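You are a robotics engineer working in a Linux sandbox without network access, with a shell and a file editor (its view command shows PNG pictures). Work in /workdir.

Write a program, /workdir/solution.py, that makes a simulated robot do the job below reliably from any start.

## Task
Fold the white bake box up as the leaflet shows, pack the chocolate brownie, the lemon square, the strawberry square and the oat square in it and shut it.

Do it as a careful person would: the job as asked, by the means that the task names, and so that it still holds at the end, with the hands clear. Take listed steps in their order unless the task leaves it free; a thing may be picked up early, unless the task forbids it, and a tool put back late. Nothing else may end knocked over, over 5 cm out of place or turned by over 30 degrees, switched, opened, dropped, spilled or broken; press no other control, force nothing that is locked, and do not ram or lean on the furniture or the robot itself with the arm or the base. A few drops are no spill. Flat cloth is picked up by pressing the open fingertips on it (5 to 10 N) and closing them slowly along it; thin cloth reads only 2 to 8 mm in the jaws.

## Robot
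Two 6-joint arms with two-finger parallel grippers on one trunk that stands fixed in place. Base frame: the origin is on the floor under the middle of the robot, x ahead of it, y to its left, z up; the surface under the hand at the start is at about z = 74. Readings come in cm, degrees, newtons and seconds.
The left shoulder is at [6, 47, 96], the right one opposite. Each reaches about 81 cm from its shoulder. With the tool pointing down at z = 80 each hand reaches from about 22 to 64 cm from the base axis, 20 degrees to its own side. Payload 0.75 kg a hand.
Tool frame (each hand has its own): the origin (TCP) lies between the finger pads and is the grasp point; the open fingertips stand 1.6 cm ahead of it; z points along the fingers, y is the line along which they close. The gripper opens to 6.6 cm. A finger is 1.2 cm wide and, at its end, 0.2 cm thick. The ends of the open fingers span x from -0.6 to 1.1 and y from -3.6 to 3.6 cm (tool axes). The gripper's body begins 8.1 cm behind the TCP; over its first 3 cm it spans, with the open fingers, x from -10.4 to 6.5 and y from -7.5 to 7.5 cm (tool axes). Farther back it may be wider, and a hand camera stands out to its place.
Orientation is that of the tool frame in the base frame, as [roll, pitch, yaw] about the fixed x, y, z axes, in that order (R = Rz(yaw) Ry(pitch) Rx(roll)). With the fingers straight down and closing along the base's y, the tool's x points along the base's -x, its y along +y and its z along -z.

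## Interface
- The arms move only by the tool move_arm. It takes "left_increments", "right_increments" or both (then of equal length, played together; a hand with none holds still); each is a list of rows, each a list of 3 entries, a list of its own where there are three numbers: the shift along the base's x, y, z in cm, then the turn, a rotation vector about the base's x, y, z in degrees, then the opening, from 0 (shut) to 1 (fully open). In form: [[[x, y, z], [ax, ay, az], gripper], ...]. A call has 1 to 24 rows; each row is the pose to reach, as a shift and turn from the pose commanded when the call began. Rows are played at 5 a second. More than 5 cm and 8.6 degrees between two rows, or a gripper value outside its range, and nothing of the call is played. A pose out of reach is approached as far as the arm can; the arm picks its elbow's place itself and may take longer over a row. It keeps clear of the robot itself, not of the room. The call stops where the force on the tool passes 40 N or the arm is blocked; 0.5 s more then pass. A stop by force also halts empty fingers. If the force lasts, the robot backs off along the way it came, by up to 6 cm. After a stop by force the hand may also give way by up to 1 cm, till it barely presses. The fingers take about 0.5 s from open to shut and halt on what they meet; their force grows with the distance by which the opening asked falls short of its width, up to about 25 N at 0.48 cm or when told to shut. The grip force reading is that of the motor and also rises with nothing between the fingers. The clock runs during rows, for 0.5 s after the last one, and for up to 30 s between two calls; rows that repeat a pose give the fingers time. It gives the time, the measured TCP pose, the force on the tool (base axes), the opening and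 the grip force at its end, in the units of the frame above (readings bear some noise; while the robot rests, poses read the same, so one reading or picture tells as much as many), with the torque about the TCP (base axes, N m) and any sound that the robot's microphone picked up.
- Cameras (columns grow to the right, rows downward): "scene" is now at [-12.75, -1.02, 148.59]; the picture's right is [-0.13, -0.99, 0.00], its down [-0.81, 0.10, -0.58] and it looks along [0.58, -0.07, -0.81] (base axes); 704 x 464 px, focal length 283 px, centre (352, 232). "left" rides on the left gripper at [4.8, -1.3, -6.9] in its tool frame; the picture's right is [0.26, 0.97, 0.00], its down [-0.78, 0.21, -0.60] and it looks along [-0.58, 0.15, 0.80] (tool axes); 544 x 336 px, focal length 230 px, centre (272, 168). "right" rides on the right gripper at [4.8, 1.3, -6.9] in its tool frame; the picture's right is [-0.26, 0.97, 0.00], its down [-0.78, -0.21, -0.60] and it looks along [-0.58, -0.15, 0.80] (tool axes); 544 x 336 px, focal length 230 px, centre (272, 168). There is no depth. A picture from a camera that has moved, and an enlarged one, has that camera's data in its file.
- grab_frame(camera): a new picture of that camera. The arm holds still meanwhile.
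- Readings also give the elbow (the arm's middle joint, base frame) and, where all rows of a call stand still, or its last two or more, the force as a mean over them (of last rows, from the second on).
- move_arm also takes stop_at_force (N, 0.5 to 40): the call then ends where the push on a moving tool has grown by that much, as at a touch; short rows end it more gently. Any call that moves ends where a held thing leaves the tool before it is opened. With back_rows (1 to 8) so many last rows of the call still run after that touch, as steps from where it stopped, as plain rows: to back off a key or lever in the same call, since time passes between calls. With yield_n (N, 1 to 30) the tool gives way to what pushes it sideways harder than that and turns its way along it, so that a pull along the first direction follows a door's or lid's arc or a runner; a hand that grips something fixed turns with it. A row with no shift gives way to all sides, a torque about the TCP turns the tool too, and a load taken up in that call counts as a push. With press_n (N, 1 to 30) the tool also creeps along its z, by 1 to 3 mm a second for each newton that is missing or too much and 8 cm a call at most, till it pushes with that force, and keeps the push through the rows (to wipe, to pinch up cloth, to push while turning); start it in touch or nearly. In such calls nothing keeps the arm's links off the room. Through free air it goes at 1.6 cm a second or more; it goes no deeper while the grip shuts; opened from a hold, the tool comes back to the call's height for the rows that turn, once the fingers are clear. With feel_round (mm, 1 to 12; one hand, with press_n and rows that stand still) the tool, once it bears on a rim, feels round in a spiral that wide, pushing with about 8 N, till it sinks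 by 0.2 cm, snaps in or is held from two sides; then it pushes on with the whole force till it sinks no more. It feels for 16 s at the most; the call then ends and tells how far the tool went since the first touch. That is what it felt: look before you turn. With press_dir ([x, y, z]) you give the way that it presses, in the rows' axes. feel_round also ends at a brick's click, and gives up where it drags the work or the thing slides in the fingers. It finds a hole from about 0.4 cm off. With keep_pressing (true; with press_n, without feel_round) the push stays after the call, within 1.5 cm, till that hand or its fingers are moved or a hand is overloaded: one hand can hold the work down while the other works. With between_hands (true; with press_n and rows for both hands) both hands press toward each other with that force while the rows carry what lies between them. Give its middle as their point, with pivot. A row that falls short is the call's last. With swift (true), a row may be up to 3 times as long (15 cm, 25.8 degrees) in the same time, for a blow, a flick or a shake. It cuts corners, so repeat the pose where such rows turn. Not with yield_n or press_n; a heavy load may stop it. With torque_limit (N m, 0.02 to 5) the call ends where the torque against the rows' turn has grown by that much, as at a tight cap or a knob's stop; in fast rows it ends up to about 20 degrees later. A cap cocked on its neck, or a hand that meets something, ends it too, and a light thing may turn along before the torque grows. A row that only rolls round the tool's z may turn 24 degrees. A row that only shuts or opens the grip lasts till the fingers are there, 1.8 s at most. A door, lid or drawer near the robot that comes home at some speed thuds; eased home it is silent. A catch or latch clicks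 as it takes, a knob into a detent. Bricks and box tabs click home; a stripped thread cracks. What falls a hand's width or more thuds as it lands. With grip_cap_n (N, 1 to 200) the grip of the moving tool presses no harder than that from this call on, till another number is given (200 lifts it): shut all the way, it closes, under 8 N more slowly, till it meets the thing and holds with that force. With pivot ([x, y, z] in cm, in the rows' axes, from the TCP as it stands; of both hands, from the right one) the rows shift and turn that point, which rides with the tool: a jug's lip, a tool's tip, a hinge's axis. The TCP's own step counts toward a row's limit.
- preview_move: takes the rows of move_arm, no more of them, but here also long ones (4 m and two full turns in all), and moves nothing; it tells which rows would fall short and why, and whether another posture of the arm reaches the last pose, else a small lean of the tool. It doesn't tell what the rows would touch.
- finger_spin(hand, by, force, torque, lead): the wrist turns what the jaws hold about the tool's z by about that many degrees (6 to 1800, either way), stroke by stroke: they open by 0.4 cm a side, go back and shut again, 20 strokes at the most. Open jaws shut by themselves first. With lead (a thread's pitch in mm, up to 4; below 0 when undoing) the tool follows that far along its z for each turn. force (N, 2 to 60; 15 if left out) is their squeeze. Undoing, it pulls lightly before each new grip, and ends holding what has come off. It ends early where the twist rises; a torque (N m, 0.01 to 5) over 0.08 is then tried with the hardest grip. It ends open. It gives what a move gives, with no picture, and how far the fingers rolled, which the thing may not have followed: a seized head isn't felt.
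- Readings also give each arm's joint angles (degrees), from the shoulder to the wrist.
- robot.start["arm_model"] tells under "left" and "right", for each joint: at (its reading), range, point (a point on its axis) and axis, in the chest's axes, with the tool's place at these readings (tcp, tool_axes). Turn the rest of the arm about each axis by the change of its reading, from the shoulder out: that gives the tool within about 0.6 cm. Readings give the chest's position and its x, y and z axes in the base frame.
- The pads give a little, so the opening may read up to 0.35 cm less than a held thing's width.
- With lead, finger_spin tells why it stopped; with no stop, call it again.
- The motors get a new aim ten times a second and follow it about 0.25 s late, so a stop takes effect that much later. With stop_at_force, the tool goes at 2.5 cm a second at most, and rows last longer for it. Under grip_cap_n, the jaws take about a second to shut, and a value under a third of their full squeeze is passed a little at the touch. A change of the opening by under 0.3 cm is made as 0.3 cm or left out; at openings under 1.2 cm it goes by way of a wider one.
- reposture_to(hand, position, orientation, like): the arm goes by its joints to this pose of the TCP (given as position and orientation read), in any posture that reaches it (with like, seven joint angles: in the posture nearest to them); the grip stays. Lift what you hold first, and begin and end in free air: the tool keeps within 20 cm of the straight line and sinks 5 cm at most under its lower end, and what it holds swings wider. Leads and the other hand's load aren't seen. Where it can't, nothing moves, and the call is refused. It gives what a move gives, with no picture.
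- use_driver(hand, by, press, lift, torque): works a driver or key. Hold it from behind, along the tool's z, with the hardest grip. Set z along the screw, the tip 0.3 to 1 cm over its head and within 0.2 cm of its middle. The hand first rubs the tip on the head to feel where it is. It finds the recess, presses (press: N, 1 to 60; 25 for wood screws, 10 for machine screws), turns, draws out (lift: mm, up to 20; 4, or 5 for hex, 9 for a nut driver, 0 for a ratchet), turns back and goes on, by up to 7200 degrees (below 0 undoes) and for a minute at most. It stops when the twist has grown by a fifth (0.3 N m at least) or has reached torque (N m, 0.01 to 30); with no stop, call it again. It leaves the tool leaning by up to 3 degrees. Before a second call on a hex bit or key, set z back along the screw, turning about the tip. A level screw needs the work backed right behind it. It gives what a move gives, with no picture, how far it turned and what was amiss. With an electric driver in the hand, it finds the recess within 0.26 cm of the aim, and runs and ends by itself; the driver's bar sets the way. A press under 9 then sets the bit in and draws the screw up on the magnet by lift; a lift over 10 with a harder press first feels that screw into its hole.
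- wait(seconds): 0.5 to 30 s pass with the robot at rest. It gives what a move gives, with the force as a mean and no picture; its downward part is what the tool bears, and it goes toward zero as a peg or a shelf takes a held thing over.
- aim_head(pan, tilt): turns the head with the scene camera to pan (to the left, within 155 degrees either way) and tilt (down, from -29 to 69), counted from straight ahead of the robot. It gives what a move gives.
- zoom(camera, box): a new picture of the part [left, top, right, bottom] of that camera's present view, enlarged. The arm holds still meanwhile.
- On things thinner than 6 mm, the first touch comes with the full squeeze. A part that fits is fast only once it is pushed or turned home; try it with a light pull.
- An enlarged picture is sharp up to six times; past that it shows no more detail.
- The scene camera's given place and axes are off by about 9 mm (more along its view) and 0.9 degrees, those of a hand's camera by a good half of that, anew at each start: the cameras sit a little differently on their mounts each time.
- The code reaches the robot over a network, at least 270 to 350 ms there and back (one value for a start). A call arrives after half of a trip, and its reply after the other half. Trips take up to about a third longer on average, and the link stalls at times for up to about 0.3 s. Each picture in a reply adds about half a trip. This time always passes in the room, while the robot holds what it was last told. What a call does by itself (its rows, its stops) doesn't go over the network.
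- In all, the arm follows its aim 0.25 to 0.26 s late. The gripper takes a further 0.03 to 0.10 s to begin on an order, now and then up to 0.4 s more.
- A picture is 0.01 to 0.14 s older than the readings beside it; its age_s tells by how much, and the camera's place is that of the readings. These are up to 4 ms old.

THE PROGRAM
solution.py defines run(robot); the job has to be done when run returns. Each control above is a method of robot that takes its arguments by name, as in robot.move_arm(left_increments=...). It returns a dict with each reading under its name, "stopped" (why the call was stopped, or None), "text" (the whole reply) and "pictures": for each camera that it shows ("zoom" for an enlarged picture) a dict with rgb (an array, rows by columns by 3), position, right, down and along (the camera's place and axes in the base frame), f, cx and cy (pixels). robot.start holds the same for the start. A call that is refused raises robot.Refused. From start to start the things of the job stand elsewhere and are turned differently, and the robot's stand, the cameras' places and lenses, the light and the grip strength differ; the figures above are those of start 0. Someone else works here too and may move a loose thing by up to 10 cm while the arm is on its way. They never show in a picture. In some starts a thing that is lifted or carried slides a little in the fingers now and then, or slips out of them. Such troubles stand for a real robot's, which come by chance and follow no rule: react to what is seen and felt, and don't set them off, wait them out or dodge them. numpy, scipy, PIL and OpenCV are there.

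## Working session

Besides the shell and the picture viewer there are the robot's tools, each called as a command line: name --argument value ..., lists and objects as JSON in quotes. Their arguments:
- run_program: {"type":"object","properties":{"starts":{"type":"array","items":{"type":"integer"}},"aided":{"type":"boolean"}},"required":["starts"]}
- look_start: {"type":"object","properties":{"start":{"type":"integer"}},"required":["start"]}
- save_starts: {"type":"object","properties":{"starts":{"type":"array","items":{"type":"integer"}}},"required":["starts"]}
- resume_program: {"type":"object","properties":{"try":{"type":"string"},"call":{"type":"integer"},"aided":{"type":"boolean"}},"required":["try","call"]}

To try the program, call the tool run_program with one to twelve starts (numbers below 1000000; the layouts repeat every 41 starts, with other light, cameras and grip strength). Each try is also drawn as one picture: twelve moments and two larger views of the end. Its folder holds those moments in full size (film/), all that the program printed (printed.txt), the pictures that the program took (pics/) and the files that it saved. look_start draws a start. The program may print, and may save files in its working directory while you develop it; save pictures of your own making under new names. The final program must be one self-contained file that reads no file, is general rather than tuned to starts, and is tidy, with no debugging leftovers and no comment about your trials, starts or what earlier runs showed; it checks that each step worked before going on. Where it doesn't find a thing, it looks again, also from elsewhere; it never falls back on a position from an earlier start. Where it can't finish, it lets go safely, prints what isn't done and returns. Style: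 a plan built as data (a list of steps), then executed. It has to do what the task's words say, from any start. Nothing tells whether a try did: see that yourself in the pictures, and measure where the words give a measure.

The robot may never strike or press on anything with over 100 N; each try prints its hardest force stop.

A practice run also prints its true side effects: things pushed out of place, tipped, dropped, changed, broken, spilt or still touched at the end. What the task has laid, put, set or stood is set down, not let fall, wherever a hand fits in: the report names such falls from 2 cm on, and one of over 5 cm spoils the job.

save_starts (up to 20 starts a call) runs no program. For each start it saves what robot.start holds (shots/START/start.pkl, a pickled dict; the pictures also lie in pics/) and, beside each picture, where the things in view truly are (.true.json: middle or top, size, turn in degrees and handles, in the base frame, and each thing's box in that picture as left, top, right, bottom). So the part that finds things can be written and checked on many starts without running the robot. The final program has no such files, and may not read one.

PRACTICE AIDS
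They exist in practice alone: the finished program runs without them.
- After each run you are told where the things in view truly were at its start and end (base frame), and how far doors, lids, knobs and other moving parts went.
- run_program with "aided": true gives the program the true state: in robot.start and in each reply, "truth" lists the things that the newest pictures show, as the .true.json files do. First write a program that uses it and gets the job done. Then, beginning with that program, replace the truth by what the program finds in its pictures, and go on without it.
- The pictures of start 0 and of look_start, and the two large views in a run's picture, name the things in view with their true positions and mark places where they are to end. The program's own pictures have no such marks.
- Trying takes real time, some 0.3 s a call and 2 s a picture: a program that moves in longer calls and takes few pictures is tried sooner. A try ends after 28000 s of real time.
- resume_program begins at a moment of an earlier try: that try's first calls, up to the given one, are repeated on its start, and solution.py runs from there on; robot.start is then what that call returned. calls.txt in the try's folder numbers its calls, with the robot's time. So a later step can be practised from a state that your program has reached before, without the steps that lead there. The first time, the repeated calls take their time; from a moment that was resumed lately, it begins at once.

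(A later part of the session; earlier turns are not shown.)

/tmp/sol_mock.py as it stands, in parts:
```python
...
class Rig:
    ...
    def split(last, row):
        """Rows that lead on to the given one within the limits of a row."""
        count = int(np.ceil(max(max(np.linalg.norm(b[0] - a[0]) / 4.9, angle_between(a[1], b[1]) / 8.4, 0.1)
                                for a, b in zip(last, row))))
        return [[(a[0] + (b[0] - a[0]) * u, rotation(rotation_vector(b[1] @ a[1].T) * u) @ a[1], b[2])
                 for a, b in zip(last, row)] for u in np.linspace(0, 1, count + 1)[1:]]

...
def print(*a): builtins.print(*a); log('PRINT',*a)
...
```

run_program --starts '[28,29,30,31,32,33,34,35,36,37]' --aided false

```text
start 28: the program ran to its end; ended at 2276 s after 949 calls; force stops 0; side effects: none; picture: runs/113_start28/film.png
truly, at the start (base frame, cm): white bake box middle [36.8, 3.2, 74.1], turned 34.0 degrees; chocolate brownie middle [36.8, -31.1, 76.2], turned -64.0 degrees; white bake box inside top [36.7, 3.3, 74.3], turned 34.0 degrees; lemon square middle [44.0, -27.1, 76.2], turned -71.0 degrees; strawberry square middle [51.8, -24.6, 76.2], turned -65.0 degrees; oat square middle [59.1, -20.7, 76.2], turned -69.0 degrees; slate board middle [47.9, -25.9, 74.6], turned -67.0 degrees; white bake box left side middle [28.0, -2.7, 74.1], turned to 0.0 degrees (shut 90.0, open 0.0); white bake box left back ear middle [21.8, 6.5, 74.1], turned to 0.0 degrees (shut 90.0, open 0.0); white bake box left front ear middle [34.3, -12.1, 74.1], turned to -0.0 degrees (shut 90.0, open 0.0); white bake box back wall middle [30.6, 12.4, 74.1], turned to -0.0 degrees (shut 90.0, open 0.0); white bake box front wall middle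 [43.0, -6.0, 74.1], turned to -0.0 degrees (shut 90.0, open 0.0); white bake box wall top middle [44.6, -8.4, 74.1], turned to -0.0 degrees (shut 90.0, open 0.0); white bake box right side middle [45.6, 9.1, 74.1], turned to -0.0 degrees (shut 90.0, open 0.0); white bake box inner wall middle [46.1, -10.6, 74.1], turned to -0.0 degrees (shut 90.0, open 0.0); white bake box right back ear middle [39.4, 18.3, 74.1], turned to 0.0 degrees (shut 90.0, open 0.0)
truly, at the end (base frame, cm): white bake box middle [33.0, 2.8, 74.1], turned 3.0 degrees; white bake box inside top [33.0, 3.0, 74.3], turned 3.0 degrees
truly, parts that move: white bake box left side turns from 90 (shut) to 0 (open) degrees: 0 at the start, 0 to 142.4 on the way, 89.5 at the end; white bake box left back ear turns from 90 (shut) to 0 (open) degrees: 0 at the start, -13.1 to 170.1 on the way, 90.1 at the end; white bake box left front ear turns from 90 (shut) to 0 (open) degrees: -0 at the start, -12.9 to 158 on the way, 89.6 at the end; white bake box back wall turns from 90 (shut) to 0 (open) degrees: -0 at the start, -1.7 to 90.5 on the way, 88.1 at the end; white bake box front wall turns from 90 (shut) to 0 (open) degrees: -0 at the start, -2.6 to 90.7 on the way, 89.5 at the end; white bake box wall top turns from 90 (shut) to 0 (open) degrees: -0 at the start, -0.2 to 80.9 on the way, 79.1 at the end; white bake box right side turns from 90 (shut) to 0 (open) degrees: -0 at the start, -0 to 143.9 on the way, 89.4 at the end; white bake box inner wall turns from 90 (shut) to 0 (open) degrees: -0 at the start, -0.1 to 151.1 on the way, 99.9 at the end
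The box is folded, packed and shut.

start 29: the program ran to its end; ended at 2539 s after 1049 calls; force stops 1, the hardest at 40 N; side effects: none; picture: runs/113_start29/film.png
truly, at the start (base frame, cm): white bake box middle [34.7, 13.0, 74.1], turned 14.0 degrees; chocolate brownie middle [41.7, -16.5, 76.2], turned -136.0 degrees; white bake box inside top [34.7, 13.2, 74.3], turned 14.0 degrees; lemon square middle [47.7, -22.2, 76.2], turned -143.0 degrees; strawberry square middle [52.4, -28.9, 76.2], turned -137.0 degrees; oat square middle [58.4, -34.6, 76.2], turned -141.0 degrees; slate board middle [50.0, -25.5, 74.6], turned -139.0 degrees; white bake box left front ear middle [27.0, -0.4, 74.1], turned to -0.0 degrees (shut 90.0, open 0.0); white bake box left side middle [24.4, 10.6, 74.1], turned to 0.0 degrees (shut 90.0, open 0.0); white bake box front wall middle [37.3, 2.2, 74.1], turned to -0.0 degrees (shut 90.0, open 0.0); white bake box wall top middle [38.0, -0.5, 74.1], turned to -0.0 degrees (shut 90.0, open 0.0); white bake box inner wall middle [38.6, -3.2, 74.1], turned to 0.0 degrees (shut 90.0, open 0.0); white bake box left back ear middle [21.8, 21.3, 74.1], turned to 0.0 degrees (shut 90.0, open 0.0); white bake box right front ear middle [47.7, 4.6, 74.1], turned to -0.0 degrees (shut 90.0, open 0.0); white bake box right side middle [45.0, 15.5, 74.1], turned to 0.0 degrees (shut 90.0, open 0.0); white bake box back wall middle [32.1, 23.9, 74.1], turned to -0.0 degrees (shut 90.0, open 0.0)
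truly, at the end (base frame, cm): white bake box middle [33.0, 3.4, 74.1], turned 5.0 degrees; chocolate brownie middle [35.9, 7.1, 75.3], turned 95.0 degrees; lemon square middle [29.8, 6.6, 75.3], turned 5.0 degrees; strawberry square middle [36.3, 0.9, 75.3], turned -84.0 degrees; oat square middle [30.2, 0.3, 75.3], turned -85.0 degrees; cutlery cup middle [47.7, -88.0, 79.0], turned -90.0 degrees
truly, parts that move: white bake box left front ear turns from 90 (shut) to 0 (open) degrees: -0 at the start, -14.7 to 159 on the way, 89.6 at the end; white bake box left side turns from 90 (shut) to 0 (open) degrees: 0 at the start, 0 to 143.3 on the way, 89.1 at the end; white bake box front wall turns from 90 (shut) to 0 (open) degrees: -0 at the start, -2.4 to 90.6 on the way, 89.5 at the end; white bake box wall top turns from 90 (shut) to 0 (open) degrees: -0 at the start, -0.1 to 82.2 on the way, 80.5 at the end; white bake box inner wall turns from 90 (shut) to 0 (open) degrees: 0 at the start, 0 to 149 on the way, 98.5 at the end; white bake box left back ear turns from 90 (shut) to 0 (open) degrees: 0 at the start, -14.9 to 172 on the way, 89.4 at the end; white bake box right front ear turns from 90 (shut) to 0 (open) degrees: -0 at the start, -15.6 to 158.1 on the way, 89.6 at the end; white bake box right side turns from 90 (shut) to 0 (open) degrees: 0 at the start, 0 to 143.9 on the way, 89.4 at the end
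The box is folded, packed and shut.

start 30: the program ran to its end; ended at 2554 s after 1024 calls; force stops 3, the hardest at 40 N; side effects: none; picture: runs/113_start30/film.png
truly, at the start (base frame, cm): white bake box middle [29.7, 18.5, 74.1], turned -7.0 degrees; chocolate brownie middle [29.2, -11.8, 76.2], turned -82.0 degrees; white bake box inside top [29.7, 18.7, 74.3], turned -7.0 degrees; lemon square middle [37.3, -10.2, 76.2], turned -89.0 degrees; strawberry square middle [45.5, -10.3, 76.2], turned -83.0 degrees; oat square middle [53.6, -8.8, 76.2], turned -87.0 degrees; slate board middle [41.4, -10.3, 74.6], turned -85.0 degrees; white bake box right side middle [40.2, 17.3, 74.1], turned to 0.0 degrees (shut 90.0, open 0.0); white bake box right back ear middle [41.5, 28.3, 74.1], turned to 0.0 degrees (shut 90.0, open 0.0); white bake box back wall middle [31.0, 29.6, 74.1], turned to -0.0 degrees (shut 90.0, open 0.0); white bake box right front ear middle [38.9, 6.1, 74.1], turned to -0.0 degrees (shut 90.0, open 0.0); white bake box front wall middle [28.4, 7.5, 74.1], turned to -0.0 degrees (shut 90.0, open 0.0); white bake box wall top middle [28.1, 4.7, 74.1], turned to -0.0 degrees (shut 90.0, open 0.0); white bake box inner wall middle [27.7, 2.0, 74.1], turned to 0.0 degrees (shut 90.0, open 0.0); white bake box left back ear middle [20.4, 30.7, 74.1], turned to 0.0 degrees (shut 90.0, open 0.0); white bake box right lid wing middle [41.7, 39.3, 74.1], turned to 0.0 degrees (shut 90.0, open 0.0)
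truly, at the end (base frame, cm): white bake box middle [32.3, 7.1, 74.1], turned 5.0 degrees; lemon square middle [28.7, 10.3, 75.3], turned -175.0 degrees; strawberry square middle [29.4, 4.1, 75.3], turned 4.0 degrees; oat square middle [35.6, 4.3, 75.3], turned 6.0 degrees; cutlery cup middle [42.7, -78.0, 79.0], turned -90.0 degrees
truly, parts that move: white bake box right side turns from 90 (shut) to 0 (open) degrees: 0 at the start, 0 to 143.8 on the way, 89.4 at the end; white bake box right back ear turns from 90 (shut) to 0 (open) degrees: 0 at the start, -15.3 to 171.3 on the way, 90.4 at the end; white bake box back wall turns from 90 (shut) to 0 (open) degrees: -0 at the start, -1.6 to 90.6 on the way, 88.6 at the end; white bake box right front ear turns from 90 (shut) to 0 (open) degrees: -0 at the start, -15.1 to 158.8 on the way, 89.6 at the end; white bake box front wall turns from 90 (shut) to 0 (open) degrees: -0 at the start, -2.6 to 91.4 on the way, 89.5 at the end; white bake box wall top turns from 90 (shut) to 0 (open) degrees: -0 at the start, -0.1 to 80.4 on the way, 78.5 at the end; white bake box inner wall turns from 90 (shut) to 0 (open) degrees: 0 at the start, 0 to 145.8 on the way, 100.5 at the end; white bake box left back ear turns from 90 (shut) to 0 (open) degrees: 0 at the start, -10.6 to 172 on the way, 89.5 at the end
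The box is folded, packed and shut.

start 31: the program ran to its end; ended at 2410 s after 1015 calls; force stops 3, the hardest at 43 N; side effects: none; picture: runs/113_start31/film.png
truly, at the start (base frame, cm): white bake box middle [42.5, 25.7, 74.1], turned 5.0 degrees; chocolate brownie middle [57.1, -23.6, 76.2], turned 42.0 degrees; white bake box inside top [42.5, 25.9, 74.3], turned 5.0 degrees; lemon square middle [51.3, -17.7, 76.2], turned 35.0 degrees; strawberry square middle [46.7, -10.9, 76.2], turned 41.0 degrees; oat square middle [40.9, -5.0, 76.2], turned 37.0 degrees; white bake box left front ear middle [33.0, 13.6, 74.1], turned to -0.0 degrees (shut 90.0, open 0.0); white bake box left side middle [32.0, 24.8, 74.1], turned to 0.0 degrees (shut 90.0, open 0.0); white bake box front wall middle [43.5, 14.6, 74.1], turned to -0.0 degrees (shut 90.0, open 0.0); white bake box wall top middle [43.8, 11.9, 74.1], turned to -0.0 degrees (shut 90.0, open 0.0); white bake box inner wall middle [44.0, 9.1, 74.1], turned to 0.0 degrees (shut 90.0, open 0.0); slate board middle [49.0, -14.3, 74.6], turned 39.0 degrees; white bake box left back ear middle [31.0, 35.8, 74.1], turned to 0.0 degrees (shut 90.0, open 0.0); white bake box right front ear middle [54.1, 15.5, 74.1], turned to -0.0 degrees (shut 90.0, open 0.0); white bake box right side middle [53.1, 26.7, 74.1], turned to 0.0 degrees (shut 90.0, open 0.0); white bake box back wall middle [41.5, 36.8, 74.1], turned to -0.0 degrees (shut 90.0, open 0.0)
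truly, at the end (base frame, cm): white bake box middle [32.1, 9.7, 74.1], turned 2.0 degrees; oat square middle [35.2, 13.1, 75.3], turned 92.0 degrees; cutlery cup middle [47.7, -73.0, 79.0], turned -90.0 degrees
truly, parts that move: white bake box left front ear turns from 90 (shut) to 0 (open) degrees: -0 at the start, -13.6 to 157.4 on the way, 89.6 at the end; white bake box left side turns from 90 (shut) to 0 (open) degrees: 0 at the start, 0 to 142.8 on the way, 89.2 at the end; white bake box front wall turns from 90 (shut) to 0 (open) degrees: -0 at the start, -2.7 to 98.4 on the way, 89.5 at the end; white bake box wall top turns from 90 (shut) to 0 (open) degrees: -0 at the start, -0.2 to 80.8 on the way, 79.1 at the end; white bake box inner wall turns from 90 (shut) to 0 (open) degrees: 0 at the start, 0 to 151.8 on the way, 100 at the end; white bake box left back ear turns from 90 (shut) to 0 (open) degrees: 0 at the start, -13.9 to 172 on the way, 89.4 at the end; white bake box right front ear turns from 90 (shut) to 0 (open) degrees: -0 at the start, -14.2 to 159.8 on the way, 89.6 at the end; white bake box right side turns from 90 (shut) to 0 (open) degrees: 0 at the start, 0 to 143.4 on the way, 89.1 at the end
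find the flat box: the blank was moved or hardly seen
The box is folded, packed and shut.

start 32: the program ran to its end; ended at 2426 s after 1009 calls; force stops 0; side effects: none; picture: runs/113_start32/film.png
truly, at the start (base frame, cm): white bake box middle [41.0, 15.8, 74.1], turned 15.0 degrees; chocolate brownie middle [52.9, -18.1, 76.2], turned 82.0 degrees; white bake box inside top [41.0, 15.9, 74.3], turned 15.0 degrees; lemon square middle [44.7, -17.3, 76.2], turned 75.0 degrees; strawberry square middle [36.8, -14.9, 76.2], turned 81.0 degrees; oat square middle [28.6, -14.1, 76.2], turned 77.0 degrees; white bake box left side middle [30.7, 13.1, 74.1], turned to 0.0 degrees (shut 90.0, open 0.0); white bake box left back ear middle [27.9, 23.8, 74.1], turned to 0.0 degrees (shut 90.0, open 0.0); white bake box left front ear middle [33.6, 2.2, 74.1], turned to -0.0 degrees (shut 90.0, open 0.0); white bake box back wall middle [38.2, 26.5, 74.1], turned to -0.0 degrees (shut 90.0, open 0.0); white bake box front wall middle [43.8, 5.0, 74.1], turned to -0.0 degrees (shut 90.0, open 0.0); white bake box wall top middle [44.5, 2.3, 74.1], turned to -0.0 degrees (shut 90.0, open 0.0); slate board middle [40.8, -16.1, 74.6], turned 79.0 degrees; white bake box inner wall middle [45.2, -0.3, 74.1], turned to 0.0 degrees (shut 90.0, open 0.0); white bake box right side middle [51.3, 18.5, 74.1], turned to 0.0 degrees (shut 90.0, open 0.0); white bake box left lid wing middle [26.1, 34.7, 74.1], turned to 0.0 degrees (shut 90.0, open 0.0)
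truly, at the end (base frame, cm): white bake box middle [32.4, 3.2, 74.1], turned 5.0 degrees; cutlery cup middle [42.7, -83.0, 79.0], turned -90.0 degrees
truly, parts that move: white bake box left side turns from 90 (shut) to 0 (open) degrees: 0 at the start, 0 to 141.4 on the way, 89.6 at the end; white bake box left back ear turns from 90 (shut) to 0 (open) degrees: 0 at the start, -11 to 172 on the way, 89.4 at the end; white bake box left front ear turns from 90 (shut) to 0 (open) degrees: -0 at the start, -10.7 to 161.1 on the way, 89.6 at the end; white bake box back wall turns from 90 (shut) to 0 (open) degrees: -0 at the start, -1.8 to 90.5 on the way, 87.6 at the end; white bake box front wall turns from 90 (shut) to 0 (open) degrees: -0 at the start, -3.1 to 94.1 on the way, 89.4 at the end; white bake box wall top turns from 90 (shut) to 0 (open) degrees: -0 at the start, -0.3 to 94 on the way, 91.9 at the end; white bake box inner wall turns from 90 (shut) to 0 (open) degrees: 0 at the start, 0 to 152.1 on the way, 87.2 at the end; white bake box right side turns from 90 (shut) to 0 (open) degrees: 0 at the start, 0 to 144.2 on the way, 89.6 at the end
pack the cakes: a cake has slipped out
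The box is folded, packed and shut.

start 33: the program ran to its end; ended at 2285 s after 945 calls; force stops 2, the hardest at 40 N; side effects: none; picture: runs/113_start33/film.png
truly, at the start (base frame, cm): white bake box middle [44.9, 15.9, 74.1], turned 2.0 degrees; chocolate brownie middle [52.3, -14.9, 76.2], turned 124.0 degrees; white bake box inside top [44.9, 16.1, 74.3], turned 2.0 degrees; lemon square middle [45.7, -19.8, 76.2], turned 117.0 degrees; strawberry square middle [38.3, -23.4, 76.2], turned 123.0 degrees; oat square middle [31.7, -28.3, 76.2], turned 119.0 degrees; slate board middle [42.0, -21.6, 74.6], turned 121.0 degrees; white bake box left front ear middle [34.7, 4.3, 74.1], turned to -0.0 degrees (shut 90.0, open 0.0); white bake box left side middle [34.3, 15.5, 74.1], turned to 0.0 degrees (shut 90.0, open 0.0); white bake box front wall middle [45.3, 4.8, 74.1], turned to -0.0 degrees (shut 90.0, open 0.0); white bake box wall top middle [45.4, 2.0, 74.1], turned to -0.0 degrees (shut 90.0, open 0.0); white bake box inner wall middle [45.5, -0.8, 74.1], turned to 0.0 degrees (shut 90.0, open 0.0); white bake box left back ear middle [33.9, 26.6, 74.1], turned to 0.0 degrees (shut 90.0, open 0.0); white bake box back wall middle [44.5, 27.0, 74.1], turned to -0.0 degrees (shut 90.0, open 0.0); white bake box right front ear middle [55.9, 5.1, 74.1], turned to -0.0 degrees (shut 90.0, open 0.0); white bake box right side middle [55.5, 16.3, 74.1], turned to 0.0 degrees (shut 90.0, open 0.0)
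truly, at the end (base frame, cm): white bake box middle [32.9, 3.3, 74.1], turned 2.0 degrees; cutlery cup middle [47.7, -83.0, 79.0], turned -90.0 degrees
truly, parts that move: white bake box left front ear turns from 90 (shut) to 0 (open) degrees: -0 at the start, -16.6 to 160.4 on the way, 89.6 at the end; white bake box left side turns from 90 (shut) to 0 (open) degrees: 0 at the start, 0 to 144 on the way, 89.5 at the end; white bake box front wall turns from 90 (shut) to 0 (open) degrees: -0 at the start, -3.3 to 90.6 on the way, 89.5 at the end; white bake box wall top turns from 90 (shut) to 0 (open) degrees: -0 at the start, -0.1 to 82.2 on the way, 80.5 at the end; white bake box inner wall turns from 90 (shut) to 0 (open) degrees: 0 at the start, -0.2 to 145.7 on the way, 98.6 at the end; white bake box left back ear turns from 90 (shut) to 0 (open) degrees: 0 at the start, -16.9 to 172 on the way, 89.5 at the end; white bake box back wall turns from 90 (shut) to 0 (open) degrees: -0 at the start, -1.7 to 90.5 on the way, 88.3 at the end; white bake box right front ear turns from 90 (shut) to 0 (open) degrees: -0 at the start, -16.4 to 158.4 on the way, 89.6 at the end
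The box is folded, packed and shut.

start 34: the program ran to its end; ended at 2390 s after 959 calls; force stops 1, the hardest at 40 N; side effects: none; picture: runs/113_start34/film.png
truly, at the start (base frame, cm): white bake box middle [39.6, 13.1, 74.1], turned 14.0 degrees; chocolate brownie middle [29.0, -30.7, 76.2], turned -65.0 degrees; white bake box inside top [39.6, 13.3, 74.3], turned 14.0 degrees; lemon square middle [36.3, -26.9, 76.2], turned -72.0 degrees; strawberry square middle [44.2, -24.5, 76.2], turned -66.0 degrees; oat square middle [51.4, -20.6, 76.2], turned -70.0 degrees; white bake box left side middle [29.3, 10.6, 74.1], turned to 0.0 degrees (shut 90.0, open 0.0); white bake box left front ear middle [32.0, -0.4, 74.1], turned to -0.0 degrees (shut 90.0, open 0.0); white bake box front wall middle [42.3, 2.3, 74.1], turned to -0.0 degrees (shut 90.0, open 0.0); slate board middle [40.2, -25.7, 74.6], turned -68.0 degrees; white bake box wall top middle [42.9, -0.4, 74.1], turned to -0.0 degrees (shut 90.0, open 0.0); white bake box left back ear middle [26.7, 21.3, 74.1], turned to 0.0 degrees (shut 90.0, open 0.0); white bake box inner wall middle [43.6, -3.1, 74.1], turned to 0.0 degrees (shut 90.0, open 0.0); white bake box back wall middle [37.0, 23.9, 74.1], turned to -0.0 degrees (shut 90.0, open 0.0); white bake box right side middle [49.9, 15.6, 74.1], turned to 0.0 degrees (shut 90.0, open 0.0); white bake box right front ear middle [52.6, 4.7, 74.1], turned to -0.0 degrees (shut 90.0, open 0.0)
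truly, at the end (base frame, cm): white bake box middle [32.6, 3.5, 74.1], turned 5.0 degrees; chocolate brownie middle [35.8, 7.2, 75.3], turned -175.0 degrees; white bake box inside top [32.6, 3.7, 74.3], turned 5.0 degrees; lemon square middle [29.3, 6.7, 75.3], turned 5.0 degrees; strawberry square middle [36.1, 0.8, 75.3], turned 95.0 degrees; oat square middle [29.8, 0.2, 75.3], turned 95.0 degrees; cutlery cup middle [42.7, -83.0, 79.0], turned -90.0 degrees
truly, parts that move: white bake box left side turns from 90 (shut) to 0 (open) degrees: 0 at the start, 0 to 141.9 on the way, 88.9 at the end; white bake box left front ear turns from 90 (shut) to 0 (open) degrees: -0 at the start, -11.7 to 158.9 on the way, 89.6 at the end; white bake box front wall turns from 90 (shut) to 0 (open) degrees: -0 at the start, -3.6 to 90.8 on the way, 89.5 at the end; white bake box wall top turns from 90 (shut) to 0 (open) degrees: -0 at the start, -0.2 to 83.1 on the way, 81.8 at the end; white bake box left back ear turns from 90 (shut) to 0 (open) degrees: 0 at the start, -12 to 172 on the way, 89.4 at the end; white bake box inner wall turns from 90 (shut) to 0 (open) degrees: 0 at the start, 0 to 145.8 on the way, 97.3 at the end; white bake box back wall turns from 90 (shut) to 0 (open) degrees: -0 at the start, -1.9 to 90.6 on the way, 87.9 at the end; white bake box right side turns from 90 (shut) to 0 (open) degrees: 0 at the start, 0 to 144 on the way, 89.3 at the end
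The box is folded, packed and shut.

start 35: the program ran to its end; ended at 2283 s after 966 calls; force stops 1, the hardest at 47 N; side effects: none; picture: runs/113_start35/film.png
truly, at the start (base frame, cm): white bake box middle [34.0, 11.2, 74.1], turned 17.0 degrees; chocolate brownie middle [56.6, -14.1, 76.2], turned 99.0 degrees; white bake box inside top [33.9, 11.4, 74.3], turned 17.0 degrees; lemon square middle [48.6, -15.8, 76.2], turned 92.0 degrees; strawberry square middle [40.3, -15.9, 76.2], turned 98.0 degrees; oat square middle [32.3, -17.6, 76.2], turned 94.0 degrees; white bake box front wall middle [37.2, 0.5, 74.1], turned to -0.0 degrees (shut 90.0, open 0.0); white bake box right side middle [44.1, 14.3, 74.1], turned to 0.0 degrees (shut 90.0, open 0.0); white bake box left side middle [23.8, 8.1, 74.1], turned to 0.0 degrees (shut 90.0, open 0.0); white bake box wall top middle [38.0, -2.1, 74.1], turned to -0.0 degrees (shut 90.0, open 0.0); white bake box back wall middle [30.7, 21.8, 74.1], turned to -0.0 degrees (shut 90.0, open 0.0); white bake box right front ear middle [47.4, 3.5, 74.1], turned to -0.0 degrees (shut 90.0, open 0.0); white bake box left front ear middle [27.1, -2.6, 74.1], turned to -0.0 degrees (shut 90.0, open 0.0); white bake box inner wall middle [38.8, -4.8, 74.1], turned to 0.0 degrees (shut 90.0, open 0.0); white bake box right back ear middle [40.9, 24.9, 74.1], turned to 0.0 degrees (shut 90.0, open 0.0); white bake box left back ear middle [20.6, 18.7, 74.1], turned to 0.0 degrees (shut 90.0, open 0.0)
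truly, at the end (base frame, cm): white bake box middle [32.4, -3.0, 74.1], turned 5.0 degrees; cutlery cup middle [42.7, -73.0, 79.0], turned -90.0 degrees
truly, parts that move: white bake box front wall turns from 90 (shut) to 0 (open) degrees: -0 at the start, -3.3 to 91.2 on the way, 89.5 at the end; white bake box right side turns from 90 (shut) to 0 (open) degrees: 0 at the start, 0 to 143.7 on the way, 89.3 at the end; white bake box left side turns from 90 (shut) to 0 (open) degrees: 0 at the start, 0 to 140.7 on the way, 89.3 at the end; white bake box wall top turns from 90 (shut) to 0 (open) degrees: -0 at the start, -0.1 to 81.3 on the way, 79.8 at the end; white bake box back wall turns from 90 (shut) to 0 (open) degrees: -0 at the start, -1.9 to 90.9 on the way, 88 at the end; white bake box right front ear turns from 90 (shut) to 0 (open) degrees: -0 at the start, -14.8 to 158.1 on the way, 89.6 at the end; white bake box left front ear turns from 90 (shut) to 0 (open) degrees: -0 at the start, -9.2 to 158.3 on the way, 89.6 at the end; white bake box inner wall turns from 90 (shut) to 0 (open) degrees: 0 at the start, 0 to 146 on the way, 99.3 at the end
pack the cakes: a cake is not where it was
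The box is folded, packed and shut.

start 36: the program ran to its end; ended at 2216 s after 901 calls; force stops 0; side effects: none; picture: runs/113_start36/film.png
truly, at the start (base frame, cm): white bake box middle [38.6, 27.7, 74.1], turned 11.0 degrees; chocolate brownie middle [34.1, -27.0, 76.2], turned -32.0 degrees; white bake box inside top [38.6, 27.9, 74.3], turned 11.0 degrees; lemon square middle [38.1, -19.9, 76.2], turned -39.0 degrees; strawberry square middle [43.5, -13.6, 76.2], turned -33.0 degrees; oat square middle [47.5, -6.4, 76.2], turned -37.0 degrees; slate board middle [40.8, -16.7, 74.6], turned -35.0 degrees; white bake box left front ear middle [30.4, 14.7, 74.1], turned to -0.0 degrees (shut 90.0, open 0.0); white bake box inner wall middle [41.8, 11.4, 74.1], turned to 0.0 degrees (shut 90.0, open 0.0); white bake box wall top middle [41.3, 14.1, 74.1], turned to -0.0 degrees (shut 90.0, open 0.0); white bake box front wall middle [40.8, 16.8, 74.1], turned to -0.0 degrees (shut 90.0, open 0.0); white bake box left side middle [28.2, 25.7, 74.1], turned to 0.0 degrees (shut 90.0, open 0.0); white bake box right front ear middle [51.2, 18.8, 74.1], turned to -0.0 degrees (shut 90.0, open 0.0); white bake box left back ear middle [26.1, 36.5, 74.1], turned to 0.0 degrees (shut 90.0, open 0.0)
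truly, at the end (base frame, cm): white bake box middle [31.8, 3.3, 74.1], turned 5.0 degrees; cutlery cup middle [47.7, -73.0, 79.0], turned -90.0 degrees
truly, parts that move: white bake box left front ear turns from 90 (shut) to 0 (open) degrees: -0 at the start, -13.2 to 158.8 on the way, 89.6 at the end; white bake box inner wall turns from 90 (shut) to 0 (open) degrees: 0 at the start, 0 to 145.6 on the way, 98.4 at the end; white bake box wall top turns from 90 (shut) to 0 (open) degrees: -0 at the start, -0.1 to 82.2 on the way, 80.6 at the end; white bake box front wall turns from 90 (shut) to 0 (open) degrees: -0 at the start, -2.6 to 91.9 on the way, 89.5 at the end; white bake box left side turns from 90 (shut) to 0 (open) degrees: 0 at the start, 0 to 142.5 on the way, 89 at the end; white bake box right front ear turns from 90 (shut) to 0 (open) degrees: -0 at the start, -16.1 to 160.4 on the way, 89.6 at the end; white bake box left back ear turns from 90 (shut) to 0 (open) degrees: 0 at the start, -13.5 to 171.8 on the way, 90 at the end; white bake box right side turns from 90 (shut) to 0 (open) degrees: 0 at the start, 0 to 144.1 on the way, 89.2 at the end
The box is folded, packed and shut.

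start 37: the program ran to its end; ended at 2412 s after 991 calls; force stops 2, the hardest at 40 N; side effects: none; picture: runs/113_start37/film.png
truly, at the start (base frame, cm): white bake box middle [39.3, 17.4, 74.1], turned 7.0 degrees; chocolate brownie middle [53.3, -32.8, 76.2], turned 71.0 degrees; white bake box inside top [39.3, 17.5, 74.3], turned 7.0 degrees; lemon square middle [45.3, -30.5, 76.2], turned 64.0 degrees; strawberry square middle [38.0, -26.7, 76.2], turned 70.0 degrees; oat square middle [30.1, -24.5, 76.2], turned 66.0 degrees; white bake box left front ear middle [30.1, 4.9, 74.1], turned to -0.0 degrees (shut 90.0, open 0.0); white bake box wall top middle [41.0, 3.5, 74.1], turned to -0.0 degrees (shut 90.0, open 0.0); white bake box front wall middle [40.6, 6.3, 74.1], turned to -0.0 degrees (shut 90.0, open 0.0); white bake box inner wall middle [41.3, 0.8, 74.1], turned to 0.0 degrees (shut 90.0, open 0.0); white bake box left side middle [28.8, 16.1, 74.1], turned to 0.0 degrees (shut 90.0, open 0.0); white bake box right front ear middle [51.2, 7.4, 74.1], turned to -0.0 degrees (shut 90.0, open 0.0); slate board middle [41.7, -28.6, 74.6], turned 68.0 degrees; white bake box right side middle [49.9, 18.6, 74.1], turned to 0.0 degrees (shut 90.0, open 0.0); white bake box left back ear middle [27.5, 27.1, 74.1], turned to 0.0 degrees (shut 90.0, open 0.0); white bake box back wall middle [38.0, 28.4, 74.1], turned to -0.0 degrees (shut 90.0, open 0.0)
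truly, at the end (base frame, cm): white bake box middle [32.4, 2.9, 74.1], turned 2.0 degrees; white bake box inside top [32.4, 3.1, 74.3], turned 2.0 degrees; strawberry square middle [35.8, 0.3, 75.3], turned 92.0 degrees; oat square middle [29.7, 0.0, 75.3], turned 92.0 degrees; cutlery cup middle [47.7, -83.0, 79.0], turned -90.0 degrees; slate board middle [41.7, -28.6, 74.6], turned 68.0 degrees
truly, parts that move: white bake box left front ear turns from 90 (shut) to 0 (open) degrees: -0 at the start, -11 to 159 on the way, 89.6 at the end; white bake box wall top turns from 90 (shut) to 0 (open) degrees: -0 at the start, -0.1 to 81.4 on the way, 79.7 at the end; white bake box front wall turns from 90 (shut) to 0 (open) degrees: -0 at the start, -2.6 to 95.6 on the way, 89.5 at the end; white bake box inner wall turns from 90 (shut) to 0 (open) degrees: 0 at the start, 0 to 145.8 on the way, 99.3 at the end; white bake box left side turns from 90 (shut) to 0 (open) degrees: 0 at the start, 0 to 141.5 on the way, 89 at the end; white bake box right front ear turns from 90 (shut) to 0 (open) degrees: -0 at the start, -15.8 to 159.7 on the way, 89.6 at the end; white bake box right side turns from 90 (shut) to 0 (open) degrees: 0 at the start, 0 to 144 on the way, 89.4 at the end; white bake box left back ear turns from 90 (shut) to 0 (open) degrees: 0 at the start, -11.3 to 169.2 on the way, 89.4 at the end
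The box is folded, packed and shut.
```

```bash
cd /workdir; cmp solution.py old/sol_final1.py && echo same; ls runs/113_start32; ls runs/113_start32/pics | grep png | tail -42 | tr '\n' ' '; cat runs/113_start32/printed.txt; grep -n "slipped out" -B32 -A22 src/h_pack.py
```

```text
same
calls.txt
film
film.png
pics
printed.txt
solution.py
833_zoom.png 845_zoom.png 849_zoom.png 855_zoom.png 858_zoom.png 864_zoom.png 867_zoom.png 871_zoom.png 878_zoom.png 881_zoom.png 888_zoom.png 894_zoom.png 900_right.png 902_right.png 911_zoom.png 921_zoom.png 923_scene.png 924_zoom.png 925_zoom.png 926_zoom.png 927_zoom.png 930_right.png 932_right.png 944_zoom.png 948_zoom.png 950_scene.png 951_zoom.png 952_zoom.png 953_zoom.png 954_zoom.png 957_right.png 959_right.png 969_zoom.png 976_zoom.png 978_scene.png 979_zoom.png 980_zoom.png 981_zoom.png 982_zoom.png 985_right.png 987_right.png 996_zoom.png pack the cakes: a cake has slipped out
The box is folded, packed and shut.
148-    """Take a cake low over the other cakes and the box's walls, turning early or late as suits the arm."""
149-    start, under = bench.arms[hand].wanted, goal.tip[2] - bench.base_height(goal.tip)
150-
151-    def raised(pose):
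152-        return pose.above(under + np.interp(outside(pose.tip, bench.sight.place, 8.8), [8, 13], [7.2, 4.6]))
153-
154-    bench.move(hand, raised(start), step=2, hold=2)
155-    bench.rig.settle(hand)
156-    bench.home_in(hand, 0.4)
157-    turns = bench.by_joints(hand, raised(start), raised(goal))
158-    paths = [[raised(pose.but(tip=start.tip + (goal.tip - start.tip) * share))
159-              for pose, share in zip(turns, np.linspace(0, 1, len(turns)) ** pace)] for pace in (1, 0.4, 2.5)]
160-    bench.move(hand, *max(paths, key=lambda path: min(5, slack(hand, *path))), step=2.5, hold=2)
161-
162-
163-def clear_of_lid(bench, hand, pose):
164-    """The pose, moved toward the box's front so that the hand can rise past the open lid."""
165-    def merit(moved):
166-        rising = [moved.shifted(UP * height) for height in (0, 5, 10, 15)]
167-        return min(4, slack(hand, *rising), *(bench.clearance(hand, each, fingers=True) for each in rising))
168-
169-    return max((pose.shifted(bench.way(0, -shift)) for shift in range(0, 11, 2)), key=merit)
170-
171-
172-def lay_cake(bench, hand, pose):
173-    """Carry a cake to a place and set it down."""
174-    held = squeezing(pose).shifted(UP * 0.2)
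175-    carry(bench, hand, held)
176-    if bench.base_height(pose.tip) == CARD:
177-        bench.confirm()
178-    bench.home_in(hand, 0.3)
179-    if not holds_cake(bench, hand):
180:        raise Trouble("a cake has slipped out")
181-    bench.move(hand, held.shifted(UP * 2.3), step=1.5, hold=2)
182-    bench.home_in(hand)
183-    bench.move(hand, held, step=0.8, hold=2)
184-    bench.home_in(hand)
185-    bench.move(hand, held.but(gap=pose.gap), hold=3)
186-    out = clear_of_lid(bench, hand, pose.shifted(UP * 7))
187-    bench.move(hand, pose.shifted(UP * 2), pose.shifted(UP * 6), out, step=2)
188-
189-
190-def pack_cake(bench, _):
191-    """Move the first cake that has a way to a free slot there, or else move one nearer on the slate."""
192-    ways = packing_ways(bench)
193-    free = [(cake, slot, way) for cake, slot, way in ways
194-            if all(other.gap_to(slot.outline()).min() > 0.2 for other in bench.beside(cake))]
195-    moves = [move for move in free if move[2].merit > 0] \
196-        or [move for cake, slot, _ in free for move in relays(bench, cake, slot)]
197-    if not moves:
198-        raise Trouble("no hand can take a cake to the box")
199-    cake, goal, way = moves[0]
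200-    taken, higher = take_cake(bench, cake, way)
201-    try:
202-        lay_cake(bench, way.hand, cake_grip(goal.middle + higher, way.closing_here, way.lean, LOOSE))
```

```bash
cd /workdir && python - <<'EOF'
import glob,cv2,numpy as np
T=[]
for s in range(28,38):
    f=sorted(glob.glob(f'runs/113_start{s}/pics/*zoom*.png'),key=lambda p:int(p.split('/')[-1].split('_')[0]))[-1]
    im=cv2.resize(cv2.imread(f),(400,264)); cv2.putText(im,str(s),(5,25),0,0.9,(0,255,255),2); T.append(im)
cv2.imwrite('/tmp/m2.png',np.vstack([np.hstack(T[:5]),np.hstack(T[5:])]))
EOF
```

```text
(no output)
```

View /tmp/m2.png

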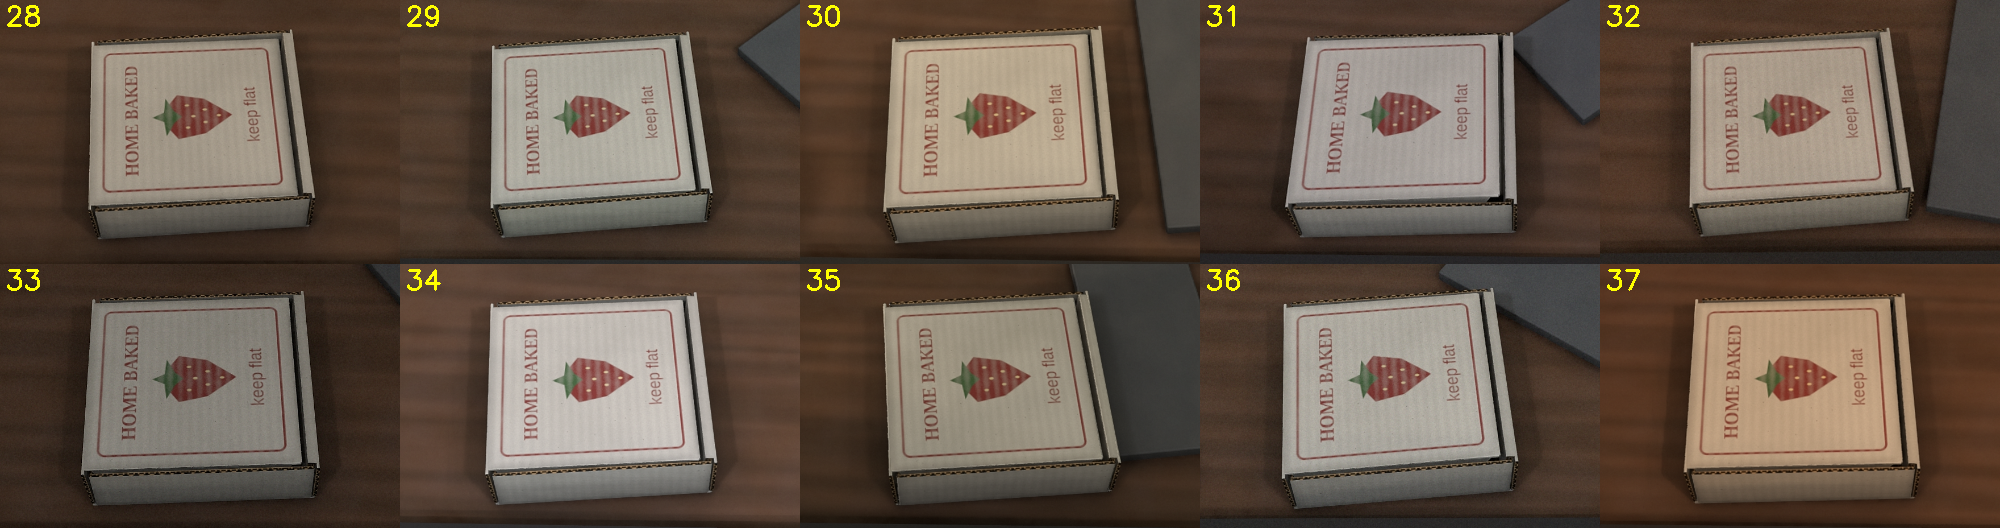

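```bash
cd /workdir && python - <<'EOF'
import glob,cv2,numpy as np
num=lambda p:int(p.split('/')[-1].split('_')[0])
T=[]
for s in range(28,38):
    P=sorted(glob.glob(f'runs/113_start{s}/pics/*.png'),key=num)
    k=max(i for i,p in enumerate(P) if 'scene' in p)
    print(s,[p.split('/')[-1][:-4] for p in P[k-2:]])
    im=cv2.imread(P[k-1]); im=cv2.resize(im,(400,264)); cv2.putText(im,str(s),(5,25),0,0.9,(0,255,255),2); T.append(im)
cv2.imwrite('/tmp/m3.png',np.vstack([np.hstack(T[:5]),np.hstack(T[5:])]))
P=sorted(glob.glob('runs/113_start32/pics/*.png'),key=num)
print([p.split('/')[-1][:-4] for p in P if num(p)>730])
EOF
```

```text
28 ['965_zoom', '972_zoom', '974_scene', '975_zoom', '976_zoom', '977_zoom', '978_zoom', '981_zoom', '983_zoom', '989_zoom', '1004_zoom', '1005_zoom', '1008_zoom', '1013_zoom', '1014_zoom']
29 ['1068_zoom', '1075_zoom', '1077_scene', '1078_zoom', '1079_zoom', '1080_zoom', '1081_zoom', '1084_zoom', '1086_zoom', '1092_zoom', '1107_zoom', '1108_zoom', '1111_zoom', '1116_zoom', '1117_zoom']
30 ['1043_zoom', '1050_zoom', '1052_scene', '1053_zoom', '1054_zoom', '1055_zoom', '1056_zoom', '1058_zoom', '1061_zoom', '1067_zoom', '1083_zoom', '1084_zoom', '1087_zoom', '1092_zoom', '1093_zoom']
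31 ['1027_zoom', '1037_zoom', '1039_scene', '1040_zoom', '1041_zoom', '1042_zoom', '1043_zoom', '1045_zoom', '1048_zoom', '1054_zoom', '1070_zoom', '1071_zoom', '1074_zoom', '1079_zoom', '1080_zoom']
32 ['1024_zoom', '1033_zoom', '1035_scene', '1036_zoom', '1037_zoom', '1038_zoom', '1039_zoom', '1042_zoom', '1044_zoom', '1051_zoom', '1066_zoom', '1067_zoom', '1070_zoom', '1075_zoom', '1076_zoom']
33 ['959_zoom', '968_zoom', '970_scene', '971_zoom', '972_zoom', '973_zoom', '974_zoom', '976_zoom', '978_zoom', '985_zoom', '1000_zoom', '1001_zoom', '1004_zoom', '1009_zoom', '1010_zoom']
34 ['974_zoom', '983_zoom', '985_scene', '986_zoom', '987_zoom', '988_zoom', '989_zoom', '992_zoom', '994_zoom', '1000_zoom', '1015_zoom', '1016_zoom', '1019_zoom', '1024_zoom', '1025_zoom']
35 ['980_zoom', '987_zoom', '989_scene', '990_zoom', '991_zoom', '992_zoom', '993_zoom', '996_zoom', '998_zoom', '1004_zoom', '1020_zoom', '1021_zoom', '1024_zoom', '1029_zoom', '1030_zoom']
36 ['914_zoom', '924_zoom', '926_scene', '927_zoom', '928_zoom', '929_zoom', '930_zoom', '933_zoom', '935_zoom', '941_zoom', '956_zoom', '957_zoom', '960_zoom', '965_zoom', '966_zoom']
37 ['1006_zoom', '1016_zoom', '1018_scene', '1019_zoom', '1020_zoom', '1021_zoom', '1022_zoom', '1025_zoom', '1027_zoom', '1033_zoom', '1048_zoom', '1049_zoom', '1052_zoom', '1057_zoom', '1058_zoom']
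['731_zoom', '734_zoom', '749_zoom', '752_zoom', '767_zoom', '770_zoom', '784_zoom', '786_zoom', '795_zoom', '798_zoom', '804_zoom', '806_zoom', '817_zoom', '819_zoom', '831_zoom', '833_zoom', '845_zoom', '849_zoom', '855_zoom', '858_zoom', '864_zoom', '867_zoom', '871_zoom', '878_zoom', '881_zoom', '888_zoom', '894_zoom', '900_right', '902_right', '911_zoom', '921_zoom', '923_scene', '924_zoom', '925_zoom', '926_zoom', '927_zoom', '930_right', '932_right', '944_zoom', '948_zoom', '950_scene', '951_zoom', '952_zoom', '953_zoom', '954_zoom', '957_right', '959_right', '969_zoom', '976_zoom', '978_scene', '979_zoom', '980_zoom', '981_zoom', '982_zoom', '985_right', '987_right', '996_zoom', '1004_zoom', '1006_scene', '1007_zoom', '1008_zoom', '1009_zoom', '1010_zoom', '1013_right', '1016_right', '1024_zoom', '1033_zoom', '1035_scene', '1036_zoom', '1037_zoom', '1038_zoom', '1039_zoom', '1042_zoom', '1044_zoom', '1051_zoom', '1066_zoom', '1067_zoom', '1070_zoom', '1075_zoom', '1076_zoom']
```

View /tmp/m3.png

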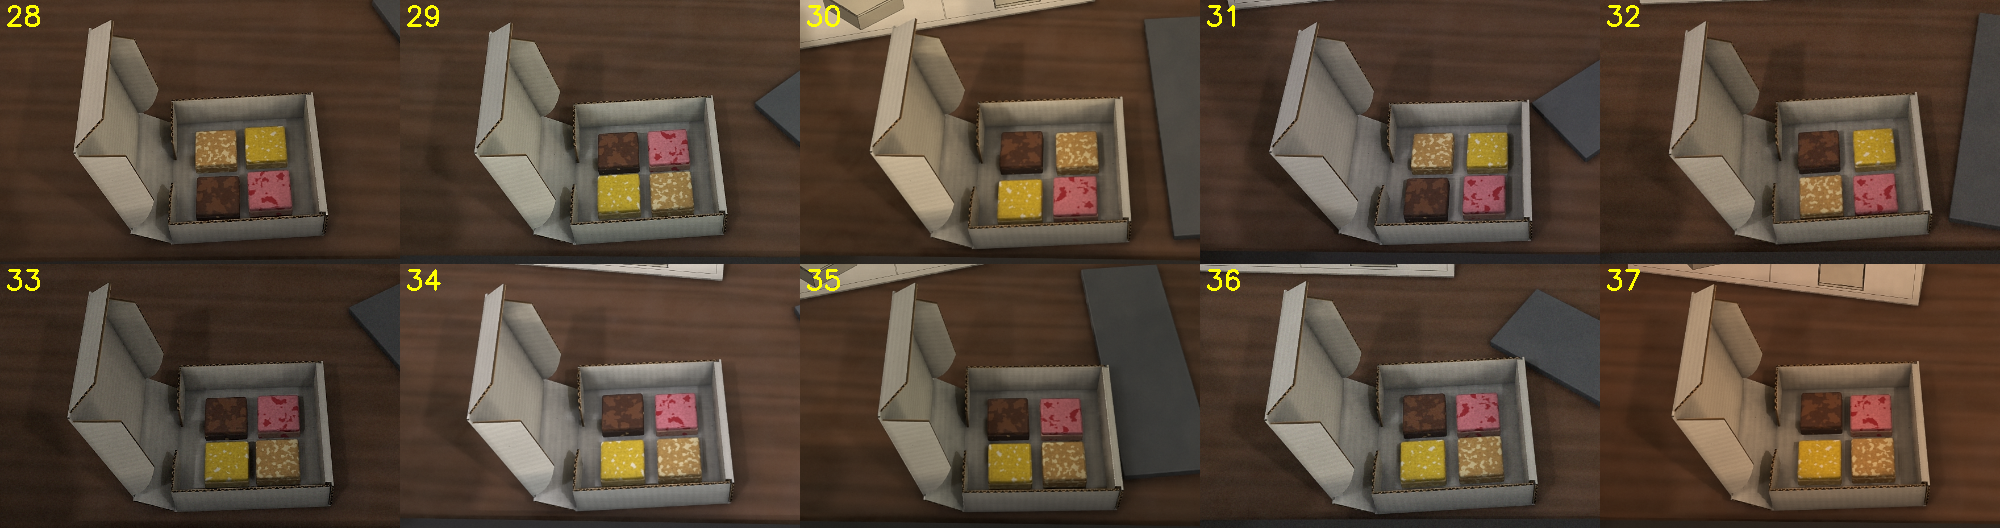

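```bash
cd /workdir && python - <<'EOF'
import glob,cv2,numpy as np
num=lambda p:int(p.split('/')[-1].split('_')[0])
def tile(s,n):
    im=cv2.resize(cv2.imread(f'runs/113_start{s}/pics/{n}.png'),(480,316)); cv2.putText(im,f'{s} {n}',(5,25),0,0.8,(0,255,255),2); return im
a=[tile(32,n) for n in ('923_scene','932_right','944_zoom','950_scene')]
P=[p.split('/')[-1][:-4] for p in sorted(glob.glob('runs/113_start35/pics/*.png'),key=num) if num(p)>800 and 'zoom' not in p]
print(P)
k=next(i for i in range(1,len(P)-1) if 'right' in P[i] and 'scene' in P[i-1] and 'scene' in P[i+1] or 'right' in P[i] and 'scene' in P[i+1] and num(P[i+1])-num(P[i])<14)
prev=[p for p in P[:k] if 'scene' in p]
b=[tile(35,n) for n in ((prev or P)[-1 if prev else 0],P[k],P[k+1],P[k+2])]
cv2.imwrite('/tmp/m4.png',np.vstack([np.hstack(a),np.hstack(b)]))
EOF
grep -v move_arm runs/113_start32/calls.txt | tail -3; grep -n -i -E 'thud|left the|fell' runs/113_start32/calls.txt | tail
```

```text
['844_scene', '871_right', '873_right', '893_scene', '900_right', '902_right', '921_scene', '928_right', '934_scene', '943_right', '945_right', '964_scene', '971_right', '973_right', '989_scene']
1003 2411.2 s zoom
1008 2424.6 s zoom
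1009 2425.4 s zoom
```

View /tmp/m4.png

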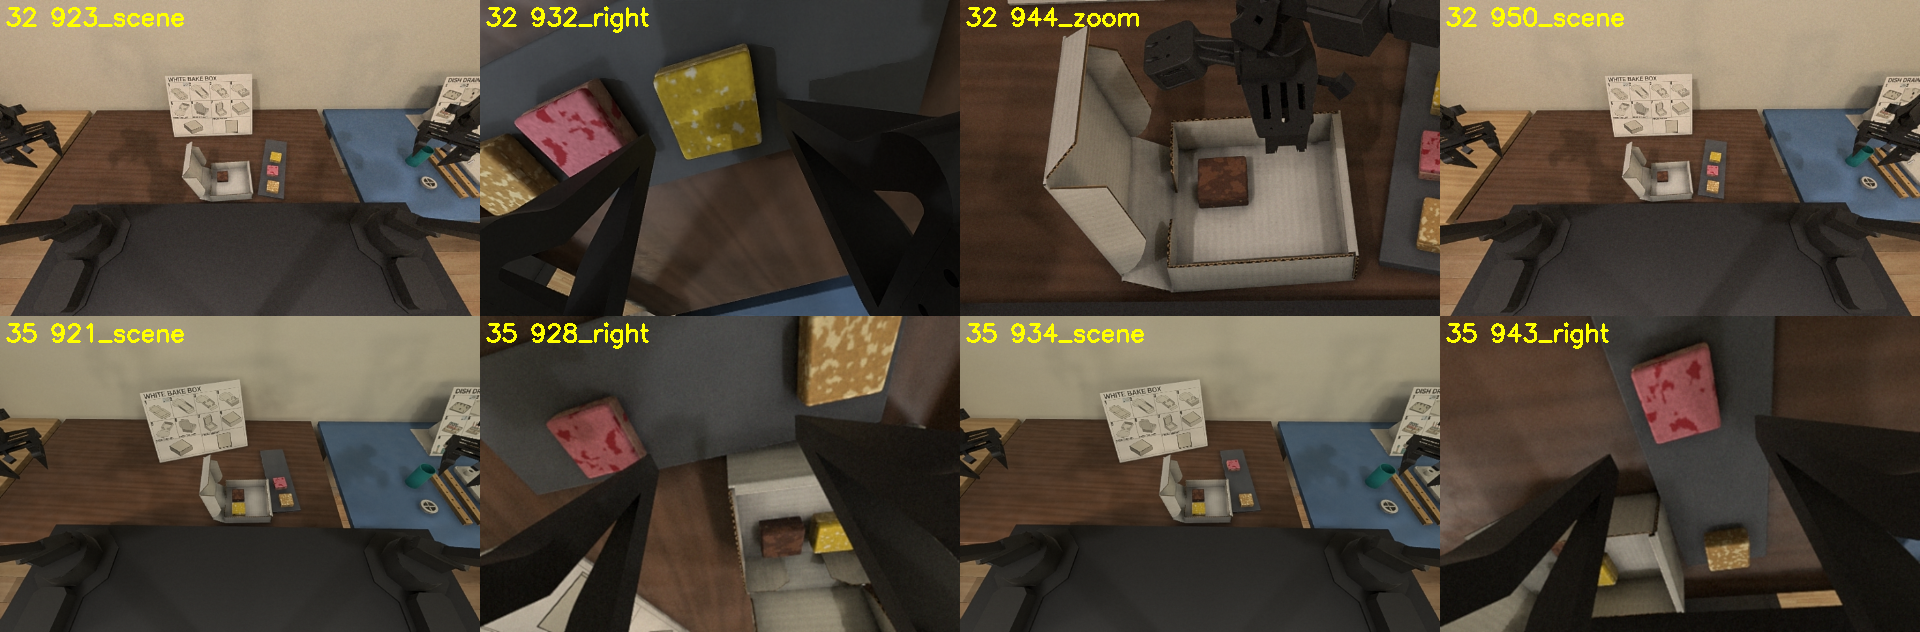

